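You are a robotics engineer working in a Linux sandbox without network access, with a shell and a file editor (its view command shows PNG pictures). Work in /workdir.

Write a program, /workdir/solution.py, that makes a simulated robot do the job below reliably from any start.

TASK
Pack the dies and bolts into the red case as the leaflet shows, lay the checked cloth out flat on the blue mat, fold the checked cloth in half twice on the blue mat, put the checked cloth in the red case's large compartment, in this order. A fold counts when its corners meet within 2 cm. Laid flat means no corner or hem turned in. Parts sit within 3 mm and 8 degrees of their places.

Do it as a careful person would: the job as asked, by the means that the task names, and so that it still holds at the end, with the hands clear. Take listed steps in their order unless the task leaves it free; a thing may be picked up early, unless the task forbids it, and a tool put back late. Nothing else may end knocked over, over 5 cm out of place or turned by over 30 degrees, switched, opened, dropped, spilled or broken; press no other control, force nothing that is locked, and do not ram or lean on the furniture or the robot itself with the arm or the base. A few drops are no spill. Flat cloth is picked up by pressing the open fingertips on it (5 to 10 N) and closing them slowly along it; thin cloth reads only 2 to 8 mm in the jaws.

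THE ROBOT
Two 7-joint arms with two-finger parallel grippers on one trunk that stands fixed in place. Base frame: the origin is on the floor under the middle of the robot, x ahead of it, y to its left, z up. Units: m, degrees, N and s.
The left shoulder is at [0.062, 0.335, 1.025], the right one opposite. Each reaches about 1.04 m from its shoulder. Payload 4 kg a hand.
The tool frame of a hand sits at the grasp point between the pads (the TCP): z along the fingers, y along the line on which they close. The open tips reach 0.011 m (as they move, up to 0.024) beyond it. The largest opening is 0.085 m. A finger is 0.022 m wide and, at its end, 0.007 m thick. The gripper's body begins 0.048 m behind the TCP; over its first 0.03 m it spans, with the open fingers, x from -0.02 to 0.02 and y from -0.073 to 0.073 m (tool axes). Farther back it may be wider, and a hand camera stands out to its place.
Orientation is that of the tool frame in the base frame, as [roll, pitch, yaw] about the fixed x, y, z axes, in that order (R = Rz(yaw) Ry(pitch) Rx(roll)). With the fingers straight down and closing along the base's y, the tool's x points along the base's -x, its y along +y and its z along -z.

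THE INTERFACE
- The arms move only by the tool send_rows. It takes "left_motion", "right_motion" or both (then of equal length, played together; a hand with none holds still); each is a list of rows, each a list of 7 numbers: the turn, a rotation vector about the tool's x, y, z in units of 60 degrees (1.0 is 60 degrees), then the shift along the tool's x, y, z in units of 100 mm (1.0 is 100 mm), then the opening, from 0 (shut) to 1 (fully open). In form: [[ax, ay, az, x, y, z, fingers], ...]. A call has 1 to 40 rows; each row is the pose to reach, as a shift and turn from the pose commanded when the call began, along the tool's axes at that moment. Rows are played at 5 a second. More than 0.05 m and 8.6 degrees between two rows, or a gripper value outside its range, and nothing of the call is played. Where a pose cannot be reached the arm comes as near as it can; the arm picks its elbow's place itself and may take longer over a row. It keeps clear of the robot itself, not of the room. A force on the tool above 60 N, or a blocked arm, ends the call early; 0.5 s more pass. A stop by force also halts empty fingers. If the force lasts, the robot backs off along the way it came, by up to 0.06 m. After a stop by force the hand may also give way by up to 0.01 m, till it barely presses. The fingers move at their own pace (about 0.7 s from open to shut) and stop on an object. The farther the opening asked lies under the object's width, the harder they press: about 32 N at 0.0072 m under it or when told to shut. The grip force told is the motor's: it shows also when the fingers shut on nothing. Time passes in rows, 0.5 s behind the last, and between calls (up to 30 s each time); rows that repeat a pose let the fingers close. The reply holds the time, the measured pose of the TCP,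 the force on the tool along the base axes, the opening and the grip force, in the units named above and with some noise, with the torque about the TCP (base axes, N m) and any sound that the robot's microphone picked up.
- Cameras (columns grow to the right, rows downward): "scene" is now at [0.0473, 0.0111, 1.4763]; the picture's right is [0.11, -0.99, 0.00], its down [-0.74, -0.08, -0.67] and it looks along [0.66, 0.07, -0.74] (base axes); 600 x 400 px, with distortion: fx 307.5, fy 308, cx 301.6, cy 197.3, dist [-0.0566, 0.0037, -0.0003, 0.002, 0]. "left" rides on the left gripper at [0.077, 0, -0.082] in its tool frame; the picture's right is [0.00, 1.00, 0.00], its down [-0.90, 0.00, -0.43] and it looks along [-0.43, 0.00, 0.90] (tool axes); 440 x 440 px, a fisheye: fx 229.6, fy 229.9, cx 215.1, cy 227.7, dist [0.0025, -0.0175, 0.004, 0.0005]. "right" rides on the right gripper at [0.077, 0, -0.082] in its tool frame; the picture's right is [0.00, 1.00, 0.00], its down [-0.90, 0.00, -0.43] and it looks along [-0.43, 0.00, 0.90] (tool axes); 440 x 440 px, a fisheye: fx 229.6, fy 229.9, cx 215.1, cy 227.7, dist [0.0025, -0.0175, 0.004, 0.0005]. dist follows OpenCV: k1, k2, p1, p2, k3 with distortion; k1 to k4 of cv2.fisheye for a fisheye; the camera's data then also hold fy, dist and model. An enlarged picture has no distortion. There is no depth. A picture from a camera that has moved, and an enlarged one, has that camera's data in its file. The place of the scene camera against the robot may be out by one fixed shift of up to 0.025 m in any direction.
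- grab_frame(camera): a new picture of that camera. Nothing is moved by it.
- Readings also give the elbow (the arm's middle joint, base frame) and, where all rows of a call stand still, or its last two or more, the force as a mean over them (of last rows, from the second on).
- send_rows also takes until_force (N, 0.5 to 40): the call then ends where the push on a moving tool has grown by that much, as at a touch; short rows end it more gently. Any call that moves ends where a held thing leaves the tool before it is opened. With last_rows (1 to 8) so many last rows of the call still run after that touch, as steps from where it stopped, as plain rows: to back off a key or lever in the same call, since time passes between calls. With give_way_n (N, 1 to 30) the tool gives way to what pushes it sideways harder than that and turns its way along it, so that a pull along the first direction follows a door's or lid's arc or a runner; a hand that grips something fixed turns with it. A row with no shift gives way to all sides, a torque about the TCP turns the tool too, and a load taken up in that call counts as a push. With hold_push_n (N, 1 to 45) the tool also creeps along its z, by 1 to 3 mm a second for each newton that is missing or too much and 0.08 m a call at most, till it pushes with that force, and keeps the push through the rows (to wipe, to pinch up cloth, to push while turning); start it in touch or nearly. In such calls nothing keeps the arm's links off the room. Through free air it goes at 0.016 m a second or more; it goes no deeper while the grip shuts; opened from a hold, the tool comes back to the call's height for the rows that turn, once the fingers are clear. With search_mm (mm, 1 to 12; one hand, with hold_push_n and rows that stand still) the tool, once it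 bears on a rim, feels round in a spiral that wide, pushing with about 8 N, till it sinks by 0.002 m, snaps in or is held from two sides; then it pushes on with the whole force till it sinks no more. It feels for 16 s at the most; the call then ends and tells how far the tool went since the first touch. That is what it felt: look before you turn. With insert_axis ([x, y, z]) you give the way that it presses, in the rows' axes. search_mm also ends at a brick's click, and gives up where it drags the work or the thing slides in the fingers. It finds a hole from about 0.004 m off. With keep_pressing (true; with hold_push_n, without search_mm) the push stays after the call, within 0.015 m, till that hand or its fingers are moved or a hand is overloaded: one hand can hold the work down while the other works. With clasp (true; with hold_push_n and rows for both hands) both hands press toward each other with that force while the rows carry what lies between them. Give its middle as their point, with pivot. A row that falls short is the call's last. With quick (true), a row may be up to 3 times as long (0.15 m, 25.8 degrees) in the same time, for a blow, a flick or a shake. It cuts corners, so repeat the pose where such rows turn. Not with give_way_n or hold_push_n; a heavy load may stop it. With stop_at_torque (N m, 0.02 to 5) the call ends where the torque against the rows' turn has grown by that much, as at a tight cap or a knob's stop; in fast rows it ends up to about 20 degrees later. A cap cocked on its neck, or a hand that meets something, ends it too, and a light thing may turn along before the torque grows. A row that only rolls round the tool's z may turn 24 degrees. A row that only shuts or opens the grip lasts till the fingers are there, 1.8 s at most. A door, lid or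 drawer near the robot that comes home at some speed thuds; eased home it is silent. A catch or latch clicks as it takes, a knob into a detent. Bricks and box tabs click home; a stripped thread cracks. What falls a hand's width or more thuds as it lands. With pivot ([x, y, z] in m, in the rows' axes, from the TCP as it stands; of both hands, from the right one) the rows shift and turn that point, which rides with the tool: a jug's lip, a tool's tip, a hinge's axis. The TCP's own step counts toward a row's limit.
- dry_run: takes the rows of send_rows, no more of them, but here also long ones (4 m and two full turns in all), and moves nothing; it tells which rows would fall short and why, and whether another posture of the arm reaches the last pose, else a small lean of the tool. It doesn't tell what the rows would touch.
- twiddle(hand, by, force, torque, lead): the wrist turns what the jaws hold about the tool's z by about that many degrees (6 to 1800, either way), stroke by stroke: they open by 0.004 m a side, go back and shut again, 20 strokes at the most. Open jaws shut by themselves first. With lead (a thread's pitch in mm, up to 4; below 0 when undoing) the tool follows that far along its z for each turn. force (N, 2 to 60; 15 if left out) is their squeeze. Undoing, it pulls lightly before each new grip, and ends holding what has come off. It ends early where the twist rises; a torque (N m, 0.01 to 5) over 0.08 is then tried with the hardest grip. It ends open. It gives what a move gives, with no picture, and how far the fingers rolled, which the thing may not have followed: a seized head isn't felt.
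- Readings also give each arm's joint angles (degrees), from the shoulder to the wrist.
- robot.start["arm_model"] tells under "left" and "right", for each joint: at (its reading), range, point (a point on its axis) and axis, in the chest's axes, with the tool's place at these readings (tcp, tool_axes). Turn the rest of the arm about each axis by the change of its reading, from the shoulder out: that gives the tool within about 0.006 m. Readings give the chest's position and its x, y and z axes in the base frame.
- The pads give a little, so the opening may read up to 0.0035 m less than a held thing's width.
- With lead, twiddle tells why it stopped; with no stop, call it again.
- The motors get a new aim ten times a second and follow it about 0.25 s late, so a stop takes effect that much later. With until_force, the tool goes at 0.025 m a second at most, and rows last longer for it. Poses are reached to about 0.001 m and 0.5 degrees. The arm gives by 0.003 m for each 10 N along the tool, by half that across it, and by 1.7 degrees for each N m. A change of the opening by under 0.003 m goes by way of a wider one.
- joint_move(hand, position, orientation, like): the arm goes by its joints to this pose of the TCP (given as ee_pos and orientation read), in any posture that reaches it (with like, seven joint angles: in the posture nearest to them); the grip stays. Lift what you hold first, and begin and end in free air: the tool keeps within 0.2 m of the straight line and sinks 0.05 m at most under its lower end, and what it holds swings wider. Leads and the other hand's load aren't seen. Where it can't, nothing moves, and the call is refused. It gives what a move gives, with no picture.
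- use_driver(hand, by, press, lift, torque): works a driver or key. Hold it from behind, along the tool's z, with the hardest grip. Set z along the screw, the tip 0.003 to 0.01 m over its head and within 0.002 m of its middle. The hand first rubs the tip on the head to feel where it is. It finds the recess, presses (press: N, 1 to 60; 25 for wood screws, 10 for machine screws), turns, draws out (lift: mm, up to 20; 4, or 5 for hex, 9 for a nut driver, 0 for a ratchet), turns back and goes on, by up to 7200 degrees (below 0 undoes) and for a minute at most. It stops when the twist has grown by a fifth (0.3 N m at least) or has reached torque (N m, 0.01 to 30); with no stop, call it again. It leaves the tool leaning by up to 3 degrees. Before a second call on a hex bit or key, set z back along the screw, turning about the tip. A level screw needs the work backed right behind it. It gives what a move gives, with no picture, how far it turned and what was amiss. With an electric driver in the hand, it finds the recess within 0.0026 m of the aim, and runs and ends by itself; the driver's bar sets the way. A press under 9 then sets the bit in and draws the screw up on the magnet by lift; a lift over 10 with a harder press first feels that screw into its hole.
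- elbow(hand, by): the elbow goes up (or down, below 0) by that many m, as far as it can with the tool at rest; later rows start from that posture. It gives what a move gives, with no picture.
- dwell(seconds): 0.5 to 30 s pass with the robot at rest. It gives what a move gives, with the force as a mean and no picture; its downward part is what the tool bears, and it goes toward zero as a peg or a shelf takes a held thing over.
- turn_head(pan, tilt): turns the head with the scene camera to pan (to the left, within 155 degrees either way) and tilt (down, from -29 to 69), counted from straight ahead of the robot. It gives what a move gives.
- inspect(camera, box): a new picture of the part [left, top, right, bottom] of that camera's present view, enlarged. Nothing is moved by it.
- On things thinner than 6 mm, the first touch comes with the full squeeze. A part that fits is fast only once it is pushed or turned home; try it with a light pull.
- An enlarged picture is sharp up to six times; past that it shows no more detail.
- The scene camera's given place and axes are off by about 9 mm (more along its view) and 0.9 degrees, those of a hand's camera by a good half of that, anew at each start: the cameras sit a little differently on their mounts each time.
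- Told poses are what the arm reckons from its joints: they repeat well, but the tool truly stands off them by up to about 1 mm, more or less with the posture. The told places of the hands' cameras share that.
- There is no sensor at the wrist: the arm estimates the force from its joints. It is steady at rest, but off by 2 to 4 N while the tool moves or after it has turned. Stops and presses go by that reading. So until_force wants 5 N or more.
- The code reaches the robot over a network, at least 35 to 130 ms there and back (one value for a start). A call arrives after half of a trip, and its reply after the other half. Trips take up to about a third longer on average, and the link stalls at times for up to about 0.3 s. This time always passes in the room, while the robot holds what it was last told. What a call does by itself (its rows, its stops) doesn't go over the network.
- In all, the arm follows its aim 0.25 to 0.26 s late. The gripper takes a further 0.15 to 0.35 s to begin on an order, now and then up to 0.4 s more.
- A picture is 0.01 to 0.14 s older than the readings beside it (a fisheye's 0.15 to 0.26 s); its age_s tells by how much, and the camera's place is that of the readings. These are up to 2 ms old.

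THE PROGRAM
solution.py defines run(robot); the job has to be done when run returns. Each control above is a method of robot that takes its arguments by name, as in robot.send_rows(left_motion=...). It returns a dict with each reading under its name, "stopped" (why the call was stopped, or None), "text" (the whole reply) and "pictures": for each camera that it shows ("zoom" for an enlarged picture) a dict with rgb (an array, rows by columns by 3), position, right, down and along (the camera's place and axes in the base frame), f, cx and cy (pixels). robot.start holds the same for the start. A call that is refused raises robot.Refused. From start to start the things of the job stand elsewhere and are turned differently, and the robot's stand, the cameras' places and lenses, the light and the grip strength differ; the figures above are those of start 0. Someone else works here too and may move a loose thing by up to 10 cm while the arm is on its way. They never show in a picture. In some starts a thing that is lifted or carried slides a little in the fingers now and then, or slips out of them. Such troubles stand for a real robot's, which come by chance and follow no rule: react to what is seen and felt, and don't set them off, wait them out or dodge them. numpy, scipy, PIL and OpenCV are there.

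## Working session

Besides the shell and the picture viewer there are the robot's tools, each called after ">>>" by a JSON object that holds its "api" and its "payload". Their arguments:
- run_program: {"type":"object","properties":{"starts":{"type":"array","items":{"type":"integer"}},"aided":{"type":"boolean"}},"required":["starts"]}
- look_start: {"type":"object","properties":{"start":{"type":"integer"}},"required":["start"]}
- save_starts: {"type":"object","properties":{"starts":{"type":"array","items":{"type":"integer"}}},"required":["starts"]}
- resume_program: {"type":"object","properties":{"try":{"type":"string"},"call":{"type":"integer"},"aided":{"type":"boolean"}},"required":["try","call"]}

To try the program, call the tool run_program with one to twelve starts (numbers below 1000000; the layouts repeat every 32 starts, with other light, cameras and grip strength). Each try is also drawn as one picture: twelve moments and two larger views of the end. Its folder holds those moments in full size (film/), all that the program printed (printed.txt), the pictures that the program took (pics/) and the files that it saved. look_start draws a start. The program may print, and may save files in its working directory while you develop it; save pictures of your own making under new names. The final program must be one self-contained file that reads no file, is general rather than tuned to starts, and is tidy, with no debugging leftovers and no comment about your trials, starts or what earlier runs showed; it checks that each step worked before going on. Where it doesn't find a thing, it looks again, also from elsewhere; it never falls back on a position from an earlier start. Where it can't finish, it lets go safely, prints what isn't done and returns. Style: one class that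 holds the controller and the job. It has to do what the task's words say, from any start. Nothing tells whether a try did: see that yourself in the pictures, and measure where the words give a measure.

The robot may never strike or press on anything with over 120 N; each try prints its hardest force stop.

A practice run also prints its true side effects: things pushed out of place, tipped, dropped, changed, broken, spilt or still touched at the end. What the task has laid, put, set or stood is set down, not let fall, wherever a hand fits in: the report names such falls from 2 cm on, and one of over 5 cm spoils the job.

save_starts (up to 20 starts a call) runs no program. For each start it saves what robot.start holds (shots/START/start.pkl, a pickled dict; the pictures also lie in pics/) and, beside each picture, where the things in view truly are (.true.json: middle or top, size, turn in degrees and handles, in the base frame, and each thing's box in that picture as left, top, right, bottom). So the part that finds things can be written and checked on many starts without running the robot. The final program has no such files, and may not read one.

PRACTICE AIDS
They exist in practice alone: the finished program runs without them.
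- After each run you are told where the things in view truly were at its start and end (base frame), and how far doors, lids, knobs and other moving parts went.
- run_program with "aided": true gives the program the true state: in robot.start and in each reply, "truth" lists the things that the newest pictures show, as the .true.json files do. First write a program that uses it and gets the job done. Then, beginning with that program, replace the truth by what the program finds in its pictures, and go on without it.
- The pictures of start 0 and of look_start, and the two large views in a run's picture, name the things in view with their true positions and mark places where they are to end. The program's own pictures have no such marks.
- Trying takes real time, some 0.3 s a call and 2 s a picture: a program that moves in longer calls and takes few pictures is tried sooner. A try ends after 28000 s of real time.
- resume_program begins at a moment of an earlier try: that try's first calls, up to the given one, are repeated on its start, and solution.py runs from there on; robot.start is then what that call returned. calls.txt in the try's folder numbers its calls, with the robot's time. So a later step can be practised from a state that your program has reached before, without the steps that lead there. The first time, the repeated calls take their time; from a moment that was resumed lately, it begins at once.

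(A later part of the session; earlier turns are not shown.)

```bash
cd /workdir; ls; ls -d */052* 052* 2>/dev/null | head -20; wc -l src/*; cd tools; python3 ws.py 052 2>&1 | cut -c1-220 | head -120
```

```text
K
__pycache__
b.sh
exp
pics
runs
shots
solution.py
src
start0
tools
view
runs/052_start232
runs/052_start235
runs/052_start237
runs/052_start259
runs/052_start262
runs/052_start277
runs/052_start281
runs/052_start289
runs/052_start290
runs/052_start300
runs/052_start303
runs/052_start312
   110 src/00_head.py
   134 src/05_helpers.py
    56 src/07_shapes.py
   321 src/10_arm.py
   254 src/20_vision.py
   212 src/30_see.py
   298 src/35_pack.py
   658 src/40_cloth.py
    39 src/90_run.py
  2082 total
232:  [46s 59r]
235: [85s 215r] 31 L miss 28 L28 L <<there is no room for the arms>> 5 T26 L40 L miss 38 L28 L miss 28 L73 L miss 70 L miss 68 L miss 61 L48 L miss 45 L [448s 1502r]
237: [86s 185r] 28 L47 L miss 44 L miss 42 L72 L73 L miss 67 L miss 65 L72 L80(55) L miss 79 L miss 77 L <<there is no room for the arms>> 19 T26 L miss 27 L <<there is no room for the arms>> [489s 1536r]
259: [110s 201r] 39 Lx72 Lx slip 84(23) sy91(15) sx95(11) sy95(17) Lx95(18) sx? sx97(12) sx? sy98(11) 
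   F1#98 g14(9) F2#106 g20(6) top-6,1(6) STOW#117 g118 False g118 T22 Lx24 Lx24 Lx [479s 1506r]
262: [96s 203r] 23 L56 L93(26) sx95(14) sx95(12) 
   F1#68 g20(7) F2#76 g38(6) top-11,-9 g34(9) top-13,2 g34 L61 L81(36) sy91 sy87(25) L87 sy90 sy89(20) L88(19) sx95(13) sy94(12) 
   F1#169 [505s 1501r]
277: [91s 182r] 43 L49 L90(37) sy94(39) sy94(38) L96(7) 
   F1#75 g9(6) F2#84 g48(15) top-1,-8 g41(15) top-5,3 g41 L38 L <<there is no room for the arms>> 28 L45 L95(10) 
   F1#146 g12(9) F2#155 g36(11) top13,8 g36 T [511s 1501r]
281: [80s 182r] 41 L78 L84(31) sx85(28) sx91 sy94(21) sx93(26) L85 sy83(33) sy89 sy86 sy90(27) L87 sy89(27) sx90(17) L95(12) 
   F1#141 g6(9) F2#151 g45(8) top6,-14 g49(14) top6,-3 g49 L54 L [541s 1505r]
289:  [50s 72r]
290: [92s 161r] 3 T29 L miss 29 L miss 28 L <<there is no room for the arms>> 15 T18 T26 L miss 23 L miss 21 T23 L miss 22 L miss 19 T22 T27 L miss 27 L [460s 1516r]
300: [92s 173r] 43 L miss 40 L65 L miss 64 L88(36) sx95(20) sy95(18) sx96(14) sx95(26) L miss 92 sy95(11) 
   F1#102 g10(8) F2#110 g13(3) top-6,-9 g19(4) top-4,0(4) STOW#126 g163 False g163 T24 L miss 22 L miss 22 L23 L25 L [507s 1509r]
303: [86s 196r] - T miss - T miss - T miss - T38 L miss 35 L miss 32 L22 L miss 24 L50 L miss 48 L miss 46 L miss 43 L54 L miss 51 L miss 48 L miss 45 L51 L miss [483s 1503r]
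312: [95s 178r] 2 T miss 2 T34 L miss 32 L miss 30 L miss 25 L36 L miss 36 L miss 34 L <<there is no room for the arms>> 29 L miss 29 L miss 27 T27 L miss 27 L miss 26 L48 L miss 44 L miss 44 L miss 40 L [512s 1501r]
```

```bash
cd /workdir; cat src/40_cloth.py
```

```text
    # ------------------------------------------------------------------ seeing the cloth

    def look_at_cloth(self, layers=1):
        """Looks down on the mat and makes out the cloth on it; None if it is not there."""
        hand, other, middle = self.near_hand, self.far_hand, np.zeros(2)
        square_on = -self.outward(hand, middle)
        self.travel({hand: self.viewpoint(hand, middle, 0.17, 0.36, square_on),
                     other: self.rest[other]})
        picture = self.enlarge(hand, at_height(level_grid(middle, MAT_HALF, 0.01), 0))
        return self.cloth_in(picture, layers)

    def red_lines(self, rgb):
        """How much thin red lines stand out from the pale parts of a map's colours."""
        red = np.nan_to_num(redness(rgb))
        pale = np.median(np.append(red[blueness(rgb) < -0.035], 0))
        red = np.maximum(cv2.GaussianBlur(np.maximum(red, pale - 0.015), (0, 0), 1.0), pale)
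        return cv2.morphologyEx(red.astype(np.float32), cv2.MORPH_TOPHAT, disc(6))

    def heap_in(self, picture):
        """Level points, 1 cm apart, that the cloth covers in a picture.  Only its red lines tell it
        from the table."""
        ground = level_grid((0.02, 0), (MAT_HALF[0] + 0.05, 0.55), MAP_STEP)
        rgb = self.colours(picture, at_height(ground, 0.01))
        other_red = ndimage.maximum_filter(ndimage.minimum_filter(redness(rgb) > 0.15, 6), 40)
        threads = (self.red_lines(rgb) > 0.01) & (rgb.max(-1) > 60) & ~other_red
        labels = ndimage.label(threads)[0]
        threads &= (np.bincount(labels.ravel()) > 80)[labels]
        patch = largest_patch(cv2.morphologyEx(threads.astype(np.uint8), cv2.MORPH_CLOSE, disc(24)))
        return ground[::10, ::10][patch[::10, ::10]]

    def find_heap(self):
        """A spot near the middle of the cloth with room for a pinch, wherever on the table it lies."""
        known, self.heap = self.heap, self.heap[:0]
        for spot in (known.mean(0) if len(known) else self.lost_at, *SEARCH_SPOTS, self.in_case(COMPARTMENT)[:2]):
            hand = self.nearest_hand(spot)
            self.take_turn(hand, self.viewpoint(hand, spot, 0.17, 0.32, 0, 10))
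            heap = self.heap_in(self.enlarge(hand, at_height(level_grid(spot, 0.17, 0.01), 0.01)))
            if len(heap) > 30:
                room = self.clearance(at_height(heap, 0)[:, None], [0])
                return heap[np.argmin(length(heap - heap.mean(0)) + 0.7 * heap[:, X].clip(0.13) - 5 * room)]
        raise RuntimeError("the cloth is not to be found")

    def cloth_in(self, picture, layers=1):
        ground = level_grid((0, 0), MAP_HALF, MAP_STEP)
        rgb = self.colours(picture, at_height(ground, MAT_TOP + layers * LAYER))
        blue = cv2.GaussianBlur(blueness(rgb), (0, 0), 0.8)
        if (blue <= 0.1).sum() < 2000:
            return None
        level = 0.35 * np.median(blue[blue > 0.15]) + 0.65 * np.median(blue[blue <= 0.1])
        mask = cv2.morphologyEx((blue < level).astype(np.uint8), cv2.MORPH_OPEN, disc(1))
        mask = ndimage.binary_fill_holes(largest_patch(mask)).astype(np.uint8)
        contour = cv2.findContours(mask, cv2.RETR_EXTERNAL, cv2.CHAIN_APPROX_NONE)[0][0][:, 0]
        outline = ground[contour[:, 1], contour[:, 0]]
        area = cv2.contourArea(outline.astype(np.float32), oriented=True)
        outline = ndimage.gaussian_filter1d(outline[::1 if area > 0 else -1], 1.2, 0, mode="wrap")
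        depth = ndimage.distance_transform_edt(np.pad(mask, 1), MAP_STEP)[1:-1, 1:-1]
        cloth = Cloth(depth.astype(np.float32), self.red_lines(rgb), outline, abs(area), [])
        return cloth._replace(tips=self.tips_of(cloth))

    def tips_of(self, cloth):
        """The places where the outline turns sharply."""
        outline = cloth.outline
        ahead = bearing(np.roll(outline, -14, axis=0) - outline)
        turn = wrap(ahead - bearing(outline - np.roll(outline, 14, axis=0)))
        tips = []
        peaks = (turn > 30) & (turn >= ndimage.maximum_filter1d(turn, 29, mode="wrap"))
        for index in np.flatnonzero(peaks):
            near = np.roll(outline, -index, axis=0)
            if any(length(tip.point - near[0]) < 0.01 for tip in tips):
                continue
            first, last = bearing(near[22] - near[4]), bearing(near[-22] - near[-4])
            angle = (last - first) % 360
            tip = Tip(near[0], first + angle / 2, angle, False)
            tips.append(tip._replace(corner=self.is_corner(cloth, tip)))
        return tips

    def is_corner(self, cloth, tip):
        """Tells the cloth's own corners from the ends of folds: no red line runs close by them."""
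        strong = np.percentile(cloth.lines[cloth.depth > 0], 92)
        lines = level_grid((0, 0), MAP_HALF, MAP_STEP)[(cloth.lines > 0.55 * strong) & (cloth.depth > 0.0015)]
        return bool(tip.angle < 125 and (length(lines - tip.point) < 0.0155).sum() < 6)

    def four_corners(self, cloth):
        """The points of the outline that reach farthest into its bounding rectangle's corners."""
        angle = cv2.minAreaRect(cloth.outline.astype(np.float32))[2]
        return cloth.outline[np.argmax(turned(CORNERS, wrap(angle, 90)) @ cloth.outline.T, axis=1)]

    def flaws(self, cloth, size):
        """The steps from the rim of the best fitting rectangle, of a given size, to the outline."""
        half = np.multiply(size, CLOTH_SIDE / 2)
        start = [*cloth.outline.mean(0), wrap(cv2.minAreaRect(cloth.outline.astype(np.float32))[2], 90)]
        place = least_squares(lambda at: (np.abs(turned(cloth.outline - at[:2], -at[2])) - half).max(1),
                              start, x_scale=(1, 1, 400)).x
        corners = turned(half * CORNERS, place[2]) + place[:2]
        rim = np.linspace(corners, np.roll(corners, 1, axis=0), 100).reshape(-1, 2)
        steps = cloth.outline - rim[:, None]
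        return np.vstack([steps[np.arange(len(rim)), length(steps).argmin(1)],
                          steps[length(steps).argmin(0), np.arange(len(cloth.outline))]])

    def has_shape(self, cloth, size, limit):
        return cloth is not None and length(self.flaws(cloth, size)).max() < limit

    def middle_lines(self, cloth):
        """The two lines that halve the cloth: from its left to its right edge, and near to far."""
        corners = self.four_corners(cloth)
        middles = (corners + np.roll(corners, -1, axis=0)) / 2
        lines = [first + np.linspace(-0.2, 1.2, 500)[:, None] * (last - first)
                 for first, last in (middles[::2], middles[1::2])]
        return [line[on_map(cloth.depth, line) > 0.0005][[0, -1]] for line in lines]

    def on_red_line(self, cloth, ends):
        """The ends of a line across the cloth, each moved sideways onto the nearest red line."""
        inward = unit(ends[::-1] - ends)
        shifts = np.outer(np.arange(-0.014, 0.014, 0.0005), turned(inward[0], 90))
        stretches = ends + np.arange(0.006, 0.028, 0.001)[:, None, None] * inward
        return ends + shifts[on_map(cloth.lines, stretches + shifts[:, None, None]).mean(1).argmax(0)]

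    # ------------------------------------------------------------------ holding the cloth

    def cheapest(self, hand, poses, costs, count=40):
        """The cheapest usable ones of rows of poses, with their costs.  A stretched arm costs extra."""
        wrists = poses[:, :3] - WRIST_BACK * tool_axes(poses)[:, :, 2]
        costs = costs + 1000 * np.maximum(length(wrists - self.shoulder(hand)) - EASY_REACH, 0)
        found = []
        for batch in np.array_split(np.argsort(costs), len(costs) // 150 + 1):
            found.extend(batch[self.usable(hand, poses[batch])])
            if len(found) >= count:
                break
        found = np.array(found[:3 * count], int)
        return poses[found], costs[found]

    def touch_choices(self, hand, spots, headings, costs, gap, pitches=LEANS):
        """Poses with the fingertips on the mat, given a spot and a cost for each of some headings."""
        index, pitches = combinations(range(len(headings)), pitches).astype(int).T
        spots = np.broadcast_to(spots, (len(headings), 2))[index]
        headings, costs = np.array(headings)[index], np.broadcast_to(costs, len(headings))[index]
        poses = touching(at_height(spots, MAT_TOP), headings, pitches, 0, gap)
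        wound = np.abs(wrap(headings - self.outward(hand, spots)))
        return self.cheapest(hand, poses, costs + 0.8 * np.abs(pitches) + 0.1 * wound)

    def spot_choices(self, hand, spot, gap, pitches=LEANS):
        """Poses with the fingertips on one spot of the mat, turned any way."""
        headings = self.outward(hand, spot) + np.arange(-90, 91, 15.0)
        return self.touch_choices(hand, spot, headings, 0, gap, pitches)

    def tip_choices(self, hand, cloth, point, heading, gap):
        """Poses for a pinch as near to a point as leaves both fingertips well on the cloth."""
        headings = heading + np.arange(-180, 180, 15.0)
        near = level_grid(point, 0.06, 0.002).reshape(-1, 2)
        ahead, aside = direction(headings)[:, None], direction(headings + 90)[:, None]
        depth = np.min([on_map(cloth.depth, near + side * offset) for side in (1, -1)
                        for offset in (aside * (gap / 2 + 0.004), ahead * 0.015)], axis=0)
        off = length(near - point) + 10 * np.maximum(gap / 4 - depth, 0)
        costs = 0.8 * np.abs(wrap(headings - heading, 180)) + 1000 * off.min(1)
        return self.touch_choices(hand, near[off.argmin(1)], headings, costs, gap)

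    def hold_choices(self, hand, point, heading, pitch):
        """Poses that hold the cloth at a point, the less turned from the given angles the better."""
        turns, pitches, rolls = combinations(np.arange(-120, 121, 15), np.arange(-24, 66, 12),
                                             np.arange(-48, 49, 12)).T
        poses = touching(point, heading + turns, pitches, rolls, self.nip)
        poses[:, Z] += 0.008 * np.abs(np.sin(np.radians(rolls)))
        costs = (2 * turns ** 2 + (pitches - pitch) ** 2 + (1.2 if point[Z] > 0.005 else 100) * rolls ** 2) / 50
        return self.cheapest(hand, poses, costs)

    def pair_up(self, choices, margin=0.016):
        """The cheapest poses, one from each hand's choices, that keep the arms apart."""
        if not all(len(poses) for poses, _ in choices.values()):
            return None, np.inf
        if len(choices) == 1:
            (hand, (poses, costs)), = choices.items()
            return {hand: poses[0]}, costs[0]
        balls = {hand: self.arm_balls(hand, self.postures(hand, poses)[0], poses)
                 for hand, (poses, _) in choices.items()}
        cost = choices["left"][1][:, None] + choices["right"][1]
        for batch in np.array_split(np.argsort(cost, axis=None), cost.size // 300 + 1):
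            left, right = np.unravel_index(batch, cost.shape)
            apart = self.arms_clearance(balls["left"][left], balls["right"][right]) > margin
            if apart.any():
                left, right = left[apart][0], right[apart][0]
                poses = choices["left"][0][left], choices["right"][0][right]
                return dict(zip(HANDS, poses)), cost[left, right]
        return None, np.inf

    def handiest(self, choices):
        """Of both hands' choices the cheapest pose, by its hand."""
        hands = [hand for hand in HANDS if len(choices[hand][0])]
        if not hands:
            raise RuntimeError("the cloth is out of reach")
        hand = min(hands, key=lambda hand: choices[hand][1][0])
        return {hand: choices[hand][0][0]}

    def has_hold(self, hand):
        return self.gap[hand] <= self.nip and self.width(hand) > max(self.gap[hand] + 0.0004, 0.0009)

    def hover_over(self, poses):
        """Takes hands to just above the poses, an idle hand out of the way; returns where they are."""
        hover = {hand: changed(pose, -tool_axes(pose)[:, 2] * 0.005) for hand, pose in poses.items()}
        self.travel({**self.rest, **hover}, 0.09)
        return hover

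    def pinch(self, poses, toward=None, push=8):
        """Presses open fingertips on the cloth and shuts them slowly; True if all have cloth.

        A fingertip on the side of the given point stays where it is, so as not to pull there."""
        hover = self.hover_over(poses)
        ways = {}
        for hand, pose in hover.items():
            closing = direction(pose[HEADING] + 90)
            share = 0 if toward is None else closing @ unit(toward - fingertips(pose)[:2])
            gaps = np.interp(range(11), (4, 9), (pose[GAP], self.nip))
            ways[hand] = [changed(pose, at_height(closing * share * (pose[GAP] - late) / 2, 0), gap=gap)
                          for late, gap in zip(gaps, gaps[1:])]
        self.move(ways, hold_push_n=push)
        self.move({hand: [changed(self.pose(hand), UP * 0.012)] * 2 for hand in poses})
        return all(self.has_hold(hand) for hand in poses)

    def stroke(self, poses, shifts, run_ins=((0, 0),)):
        """Glides fingertips low over the cloth by their run-ins, presses, and slides them by their shifts."""
        hover = self.hover_over({hand: changed(pose, -at_height(run_in, 0))
                                 for (hand, pose), run_in in zip(poses.items(), run_ins)})
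        hover = {hand: changed(pose, at_height(run_in, 0)) for (hand, pose), run_in in zip(hover.items(), run_ins)}
        if np.any(run_ins):
            self.move({hand: [pose] for hand, pose in hover.items()}, 0.01)
        self.move({hand: [pose] * 4 + [changed(pose, at_height(shift, 0))]
                   for (hand, pose), shift in zip(hover.items(), shifts)}, 0.007, hold_push_n=6)
        self.move({hand: [changed(self.pose(hand), UP * 0.04)] for hand in poses})

    def let_go(self, hands, gap=PINCH_GAP, sweep=(0, 0)):
        """Opens the hands by a gap and lifts them; a sweep on the way lays the pinched ridge over."""
        sweep = at_height(sweep, 0)
        poses = {hand: changed(self.pose(hand), sweep / 6, gap=min(self.width(hand) + gap, OPEN))
                 for hand in hands}
        self.move({hand: [pose] * 3 + [changed(pose, sweep + UP * z) for z in (0.002, 0.04)]
                   for hand, pose in poses.items()}, 0.013)

    def undo_pinches(self, shifts, gap):
        """Lets go by pressing on the mat, opening and sliding away, which draws the ridges flat."""
        shares = np.interp(range(11), (4, 9), (0, 1))
        self.move({hand: [changed(self.pose(hand), at_height(shift * late, 0), gap=self.nip + share * gap)
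                          for late, share in itertools.pairwise(shares)]
                   for hand, shift in zip(HANDS, shifts)}, hold_push_n=5)
        self.move({hand: [changed(self.pose(hand), UP * 0.04)] for hand in HANDS})

    def plan_carry(self, poses, stations, turns=0.0, leans=None):
        """Ways on which hands take the cloth through stations (a point for each hand), and a cost.

        At each station the hands are turned from the given poses, and may be given a lean: a level
< truncated lines 249-404 >
            over = at_height(middles[[0, -1]].mean(0), 0.28)
            if self.hoist(poses, over, (over + middles[0]) / 2, turn, min(self.span() - 0.005, 0.22), lean):
                self.draw_taut(across)
            self.note("SPAN", self.span(), [self.width(h) for h in HANDS])
            stations = self.abreast(middles, across, self.span() - 0.008)
            undo = self.undoing and self.span() > 0.165
            if undo:
                stations[-2] = at_height(stations[-1], 0.024)
                stations[-1] = self.abreast(at_height(middles[-1:], 0.004), across, self.span() - 0.032)[0]
                stations[-2:, :, :2] -= 0.012 * unit(lean)
            held = self.carry(poses, stations, turn, np.outer((1, 1, 1, 0.55, 0.45), lean))
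            self.lifted_by.append(stations[-1, :, :2])
            if undo and held:
                self.note("UNDO")
                self.undo_pinches(np.outer((1, -1), direction(across)) * (0.019 + gap / 2) + 0.012 * unit(lean), gap)
                return True
        self.let_go(HANDS)
        return caught

    def spot_by_edge(self, cloth):
        """Some spot of the cloth, near its outline, that has room for both fingertips."""
        ground = level_grid((0, 0), MAP_HALF, MAP_STEP)
        spots = ground[np.abs(cloth.depth - min(0.026, cloth.depth.max())) < 0.002]
        return spots[self.chance.integers(len(spots))]

    def smooth(self, cloth, hem, way):
        """Draws the cloth across the mat by the ends of a hem: wrinkles sink, and what is tucked
        under rolls out behind."""
        middle, plans = cloth.outline.mean(0), []
        reaching = at_height(way, 0) * (way[X] > 0.01)
        for ends in (hem, hem[::-1]):
            spots = ends + 0.026 * unit(middle - ends)
            poses, cost = self.pair_up({hand: self.spot_choices(hand, spot + reaching[:2], 0.002)
                                        for hand, spot in zip(HANDS, spots)}, 0.045)
            plans.append((cost, poses, spots))
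        cost, poses, spots = min(plans, key=lambda plan: plan[0])
        self.note("SMOOTH", cost, way)
        if poses:
            self.stroke({hand: changed(pose, -reaching) for hand, pose in poses.items()},
                        way + 0.007 * unit(spots - spots.mean(0)), 0.03 * unit(spots - middle))
        return poses is not None

    def sharp_corners(self, cloth):
        """Which of the four corners show as the cloth's own, not turned in."""
        return np.array([any(tip.corner and length(tip.point - corner) < 0.015 for tip in cloth.tips)
                         for corner in self.four_corners(cloth)])

    def smoothings(self, cloth):
        """The hems by which the cloth may be drawn, and their ways; the most promising first.

        A corner that is turned in is never pressed on: that would set the kink."""
        corners, sharp = self.four_corners(cloth), self.sharp_corners(cloth)
        flaws, homeward = self.flaws(cloth, (1, 1)), CLOTH_PLACE - corners.mean(0)
        options = []
        for ends in ([0, 1], [1, 2], [2, 3], [3, 0]):
            along = unit(np.subtract(*corners[ends]))
            ahead = turned(along, 90)
            room = CLOTH_ROOM @ ahead ** 2 - ((corners[ends] - CLOTH_PLACE) @ ahead.round()).max()
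            way = np.clip(room, 0.015, 0.08) * (ahead + along * np.clip(homeward @ along / 0.05, -0.3, 0.3))
            if sharp[ends].all():
                options.append((length(flaws @ ahead) * length(way) ** 0.3, corners[ends], way))
        return [option[1:] for option in sorted(options, key=lambda option: -option[0])]

    def iron(self, corner, outward, layers):
        """Glides the fingers out over a corner that stands up, and presses it down."""
        spot, headings = corner - 0.012 * direction(outward), outward + np.arange(0, 360, 45)
        poses = self.handiest({hand: self.touch_choices(hand, spot, headings, 0, 0.006, range(-12, 55, 6))
                               for hand in HANDS})
        self.stroke({hand: changed(pose, UP * LAYER * (layers - 1)) for hand, pose in poses.items()},
                    [0.001 * direction(outward)], [0.045 * direction(outward)])

    def spread_cloth(self):
        """Lays the cloth out flat on the mat and returns it as seen.

        A curl at a corner's very tip is put up with once it has outlasted several tries."""
        gap, areas, nearly = PINCH_GAP, [], 0
        for _ in range(50):
            cloth = self.look_at_cloth()
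            if cloth is None or cloth.area < 0.014:
                self.trail_out(self.find_heap())
                continue
            areas.append(cloth.area / CLOTH_SIDE ** 2)
            nearly += areas[-1] > 0.93
            sharp = self.sharp_corners(cloth).all()
            if (areas[-1] > 0.94 and (sharp or nearly > 6)
                    and self.has_shape(cloth, (1, 1), min(0.0115 + 0.0004 * nearly, 0.02))):
                return cloth
            gaining = len(areas) < 3 or len(areas) < 5 and (sharp or areas[-1] > areas[-2] + 0.02)
            mendable = areas[-1] > 0.8 and (sharp or self.has_shape(cloth, (1, 1), 0.042))
            if not (gaining and mendable and any(self.smooth(cloth, *how) for how in self.smoothings(cloth))):
                gap = PINCH_GAP if self.spread_once(cloth, gap) else min(gap + 0.005, 0.045)
                areas = []
        raise RuntimeError("the cloth does not come to lie flat")

    # ------------------------------------------------------------------ folding and stowing

    def plan_fold(self, ends):
        """How the left and the right hand take the ends of a crease and lay it down."""
        chord = bearing(ends[0] - ends[1])
        turn = wrap(90 - chord)
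        middles = self.over_edge(at_height(CREASE_PLACE, 0.007), CLOTH_SIDE / 2 - 0.013)
        stations = self.abreast(middles, 90, length(ends[0] - ends[1]) - 0.03)
        if abs(turn) > 120 or np.isinf(self.strain([at_height(ends, 0), *stations])):
            return np.inf, None, stations, turn
        poses, cost = self.pair_up({
            hand: self.touch_choices(hand, end + 0.014 * direction(inward), (inward, inward + 180),
                                     (0, 10), PINCH_GAP)
            for hand, end, inward in zip(HANDS, ends, (chord + 180, chord))})
        if poses:
            cost += 0.3 * abs(turn) + self.plan_carry(poses, stations, turn)[1]
        return cost, poses, stations, turn

    def fold_by_crease(self, cloth):
        """Lifts the cloth at both ends of a middle line, so that its halves hang side by side,
        and lays it down with that crease on the far side."""
        lines = [self.on_red_line(cloth, ends) for ends in self.middle_lines(cloth)]
        plans = [self.plan_fold(ends) for line in lines for ends in (line, line[::-1])]
        cost, poses, stations, turn = min(plans, key=lambda plan: plan[0])
        if np.isinf(cost):
            raise RuntimeError("the arms cannot reach the crease")
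        self.note("FOLD", cost, turn, [fingertips(p)[:2] for p in poses.values()], [p[3:5] for p in poses.values()])
        if caught := self.pinch(poses):
            left, right = (fingertips(pose) for pose in poses.values())
            self.hoist(poses, (left + right) / 2, stations[0].mean(0), turn, length(left - right) - 0.002)
            self.carry(poses, stations, turn, step=0.025)
        self.let_go(HANDS, 0.013, (0.022 * caught, 0))

    def plan_scoop(self, edge, inward, tilt, points, leans):
        """A hand and its poses to scoop up all layers at an edge and take them through points.

        One fingertip stands flat on the cloth, the other on the mat beside it.  The leans tilt
        the hand about the edge, its wrist toward the cloth's side."""
        spot = at_height(edge + (SCOOP_GAP / 2 - 0.004) * direction(inward), MAT_TOP)
        options = itertools.product((0, -6, 6, 12), range(-18, 37, 6), (1, 0.7, 0.4), (1, -1), HANDS)
        for first, last, ease, side, hand in sorted(options, key=lambda o: 6 * abs(o[0]) + abs(o[1]) - 40 * o[2]):
            heading = [inward - 90 * side]
            way = np.vstack([touching(spot, heading, first, tilt * side, SCOOP_GAP),
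                             touching(points, heading, np.linspace(first, last, len(points)), side * ease * leans, self.nip)])
            if self.usable(hand, way).all():
                self.note("SCOOP", hand, first, last, ease, side)
                return hand, way
        raise RuntimeError("the cloth's edge is out of reach")

    def turn_over(self, cloth):
        """Lays the left end of the once folded cloth on its right end."""
        corners = self.four_corners(cloth)
        edge, goal = 0.42 * corners[[0, 3]] + 0.58 * corners[[1, 2]]
        ahead = unit(goal - edge)
        shares, heights, leans = np.transpose([(0.22, 0.055, 0), (0.5, 0.08, -12), (0.8, 0.055, -30),
                                               (1, 0.012, -36), (1.17, 0.03, -36)])
        points = edge + HEM * ahead + np.outer(shares, goal - edge - 2 * HEM * ahead + (0.001, 0))
        hand, way = self.plan_scoop(edge, bearing(ahead), 2.5, at_height(points, heights), leans)
        if caught := self.pinch({hand: way[0]}, goal, SCOOP_PUSH):
            self.go({hand: way[1:-1]}, step=0.025)
        self.let_go([hand], 0.014, (points[-1] - points[-2]) * caught)
        if caught:
            self.iron(corners[2], bearing(ahead) - 35, 4)

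    def top_corner(self, lines, near):
        """Where a map of the red lines puts the folded cloth's uppermost corner, near right;
        None if their pattern is broken."""
        lines = np.minimum(lines, np.percentile(lines[lines > 0.3 * lines.max()], 30))
        lines = cv2.GaussianBlur(lines, (0, 0), 1.5)
        model = combinations(LINES, np.linspace(0.014, 0.104, 30))
        model = np.vstack([model, model[:, ::-1]])
        places = level_grid(near, 0.022, 0.001).reshape(-1, 1, 2)
        models = np.array([turned(model, angle) for angle in range(-16, 17, 2)])[:, None] + places
        scores = on_map(lines, models).mean(-1)
        best = np.unravel_index(np.argmax(scores), scores.shape)
        shown = on_map(lines, models[best] + level_grid((0, 0), 0.003, 0.0015).reshape(-1, 1, 2)).max(0)
        stretches = shown.reshape(-1, 10).mean(1) / np.median(shown)
        self.note("TOP", ((places[best[1], 0] - near) * 1000).round(), np.sort(stretches)[:4].round(2))
        return places[best[1], 0] if (stretches < 0.5).sum() < 2 else None

    def square_up(self, cloth, corner):
        """Slides the upper half until its corners lie on the lower half's; returns the cloth as
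        seen, or None where they do not come to meet."""
        for tries_left in (2, 1, 0):
            top = self.top_corner(cloth.lines, corner) if self.has_shape(cloth, (0.5, 0.5), 0.025) else None
            if top is None:
                break
            off = corner[Y] + 0.003 - top[Y]
            if abs(off) < 0.006 or not tries_left:
                meet = max(length(top - corner), length(self.four_corners(cloth)[2] - corner)) < 0.014
                return cloth if meet and self.has_shape(cloth, (0.5, 0.5), 0.018) else None
            spot = corner + (0.06, 0.066 + 0.025 * np.sign(off))
            poses = self.handiest({hand: self.spot_choices(hand, spot, 0.002) for hand in HANDS})
            self.stroke({hand: changed(pose, UP * 3 * LAYER) for hand, pose in poses.items()}, [(0, off)])
            cloth = self.look_at_cloth(4)
        return None

    def fold_once(self, cloth, fold, layers):
        """Makes a fold, again while the fingers miss the cloth, and returns the cloth as seen."""
        for _ in range(3):
            fold(cloth)
            before, cloth = cloth, self.look_at_cloth(layers)
            if cloth is None or cloth.area < 0.94 * before.area:
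                break
        return cloth

    def fold_twice(self, cloth):
        """Folds the flat cloth in half twice; returns it as seen, or None where a fold went wrong."""
        cloth = self.fold_once(cloth, self.fold_by_crease, 2)
        if not self.has_shape(cloth, (0.5, 1), 0.016):
            return None
        return self.square_up(self.fold_once(cloth, self.turn_over, 4), self.four_corners(cloth)[2])

    def is_stowed(self):
        """Whether the cloth lies folded in the compartment, with the walls bare all round."""
        middle, hand = self.in_case(COMPARTMENT)[:2], self.packer
        self.take_turn(hand, self.viewpoint(hand, middle, 0.13, 0.3, -self.outward(hand, middle)))
        picture = self.enlarge(hand, at_height(level_grid(middle, 0.13, 0.01), 0.01))
        ground = level_grid((0, 0), MAP_HALF, MAP_STEP)
        rgb = self.colours(picture, self.in_case(COMPARTMENT + ground, CASE_FLOOR + 3 * LAYER))
        covered = largest_patch((redness(rgb) < 0.15) & (np.abs(ground) < 0.087).all(-1))
        covered = ndimage.binary_fill_holes(covered)
        walls = self.case_walls()[0][:, None] + at_height(level_grid((0, 0), 0.003, 0.001).reshape(-1, 2), 0)
        hidden = (redness(self.colours(picture, walls)) < 0.15).all(1).sum() * 0.002
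        self.note("STOWED", covered.sum() * MAP_STEP ** 2 / CLOTH_SIDE ** 2, hidden)
        if hidden > 0.01 or not 0.2 < covered.sum() * (MAP_STEP / CLOTH_SIDE) ** 2 < 0.29:
            return False
        corner = ground[covered][np.argmax(ground[covered] @ CORNERS[2])]
        top = self.top_corner(self.red_lines(rgb) * ndimage.binary_erosion(covered, disc(3)), corner)
        return top is not None and length(top - corner) < 0.02

    def stow_cloth(self, cloth):
        """Takes the folded cloth by its open end and draws it over the case's wall into the
        compartment; True if it then lies there as it should."""
        asides, heights = (0.15, 0.11, 0.025, -0.015, -0.034), (0.035, 0.05, 0.05, 0.03, 0.009)
        points = self.in_case(COMPARTMENT + np.outer(asides, (0, 1)), heights)
        for _ in range(4):
            crease, edge = self.middle_lines(cloth)[0]
            hand, way = self.plan_scoop(edge, bearing(crease - edge), 5.5, points, np.zeros(5))
            if self.pinch({hand: way[0]}, crease, SCOOP_PUSH):
                way[:, HEADING] += wrap(self.case[3] - way[0, HEADING], 90)
                self.lost_at = points[2, :2]
                self.go({hand: way[1:]}, step=0.025)
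                self.let_go([hand], 0.03)
                return self.is_stowed()
            self.let_go([hand])
            cloth = self.look_at_cloth(4)
            if not self.has_shape(cloth, (0.5, 0.5), 0.018):
                break
        return False

    def put_cloth_away(self):
        """Spreads, folds and stows the cloth; where a step goes wrong, it is spread out again."""
        for _ in range(8):
            cloth = self.fold_twice(self.spread_cloth())
            if cloth:
                self.check_case()
                if self.stow_cloth(cloth):
                    return
        raise RuntimeError("the cloth does not stay folded")
```

```bash
cd /workdir; tail -12 runs/052_start232/log.txt | cut -c1-200; tail -5 runs/052_start289/log.txt | cut -c1-200; grep -c TIGHT runs/052_start*/log.txt; cat exp/g3.py
```

```text
              for both in manners[:len(goals) ** 2]))
              ^^^^^^^^^^^^^^^^^^^^^^^^^^^^^^^^^^^^^^^
  File "solution.py", line 600, in go
    self.go(dict(zip(halves, paths)), step=step)
    ~~~~~~~^^^^^^^^^^^^^^^^^^^^^^^^^^^^^^^^^^^^^
  File "solution.py", line 600, in go
    self.go(dict(zip(halves, paths)), step=step)
    ~~~~~~~^^^^^^^^^^^^^^^^^^^^^^^^^^^^^^^^^^^^^
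  File "solution.py", line 599, in go
    raise RuntimeError("there is no room for the arms")
RuntimeError: there is no room for the arms

    ~~~~~~~^^^^^^^^^^^^^^^^^^^^^^^^^^^^^^^^^^^^^
  File "solution.py", line 599, in go
    raise RuntimeError("there is no room for the arms")
RuntimeError: there is no room for the arms

runs/052_start232/log.txt:3
runs/052_start235/log.txt:4
runs/052_start237/log.txt:9
runs/052_start259/log.txt:0
runs/052_start262/log.txt:0
runs/052_start277/log.txt:5
runs/052_start281/log.txt:1
runs/052_start289/log.txt:3
runs/052_start290/log.txt:4
runs/052_start300/log.txt:0
runs/052_start303/log.txt:0
runs/052_start312/log.txt:4
class C(E):
    """cloth-only practice: the mat is cleared by the truth"""
    REAL=1500
    def clear_mat(self,T):
        P=[self.tt(t['centre']) for t in T if ('die' in t['name'] or 'bolt' in t['name']) and 'case' not in t['name'] and 'centre' in t]
        for i,c in enumerate(P):
            if c[1]<.205:
                h='left'; G=level_grid((-.11,.30),(.07,.045),.01).reshape(-1,2)
                d=G[np.argmax(length(G[:,None]-np.array(P)[:,:2]).min(1))]; P[i]=np.array([*d,c[2]])
                for pt in range(0,70,5):
                    g=np.array([*c+UP*.015,0,pt,0,.06]); g[0]-=.012*np.sin(np.radians(pt)); g[2]-=.012*(1-np.cos(np.radians(pt))); e=changed(g,P[i]-c)
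                    if self.usable(h,np.array([g,e])).all(): break
                self.take_turn(h,g); self.move({h:[changed(g,gap=0)]*2+[changed(g,UP*.06,gap=0),changed(e,UP*.06,gap=0),changed(e,gap=0),changed(e,gap=0),e,e]})
    def check_case(self): pass
    def begin(self):
        T=self.robot.start['truth']; self.find_workplace(); self.clear_mat(T)
        self.find_case(); self.case[Z]=0; self.readings['truth']=T
        self.trail_out(self.tt(self.true('checked cloth')[0]['centre'])[:2])
    def vary(self,k):
        self.nip=(0,.0015)[k%2]; self.undoing=k//2%3>0
def run(robot):
    s=C(robot); st=int(re.search(r'start(\d+)',os.getcwd())[1]); s.vary(st//32); s.note('VARIANT',s.nip,s.undoing)
    try:
        s.begin()
        while 1: s.attempt(s.put_cloth_away)
    except TimeoutError: pass
    except Exception: s.note(traceback.format_exc()); print('EXC')
```

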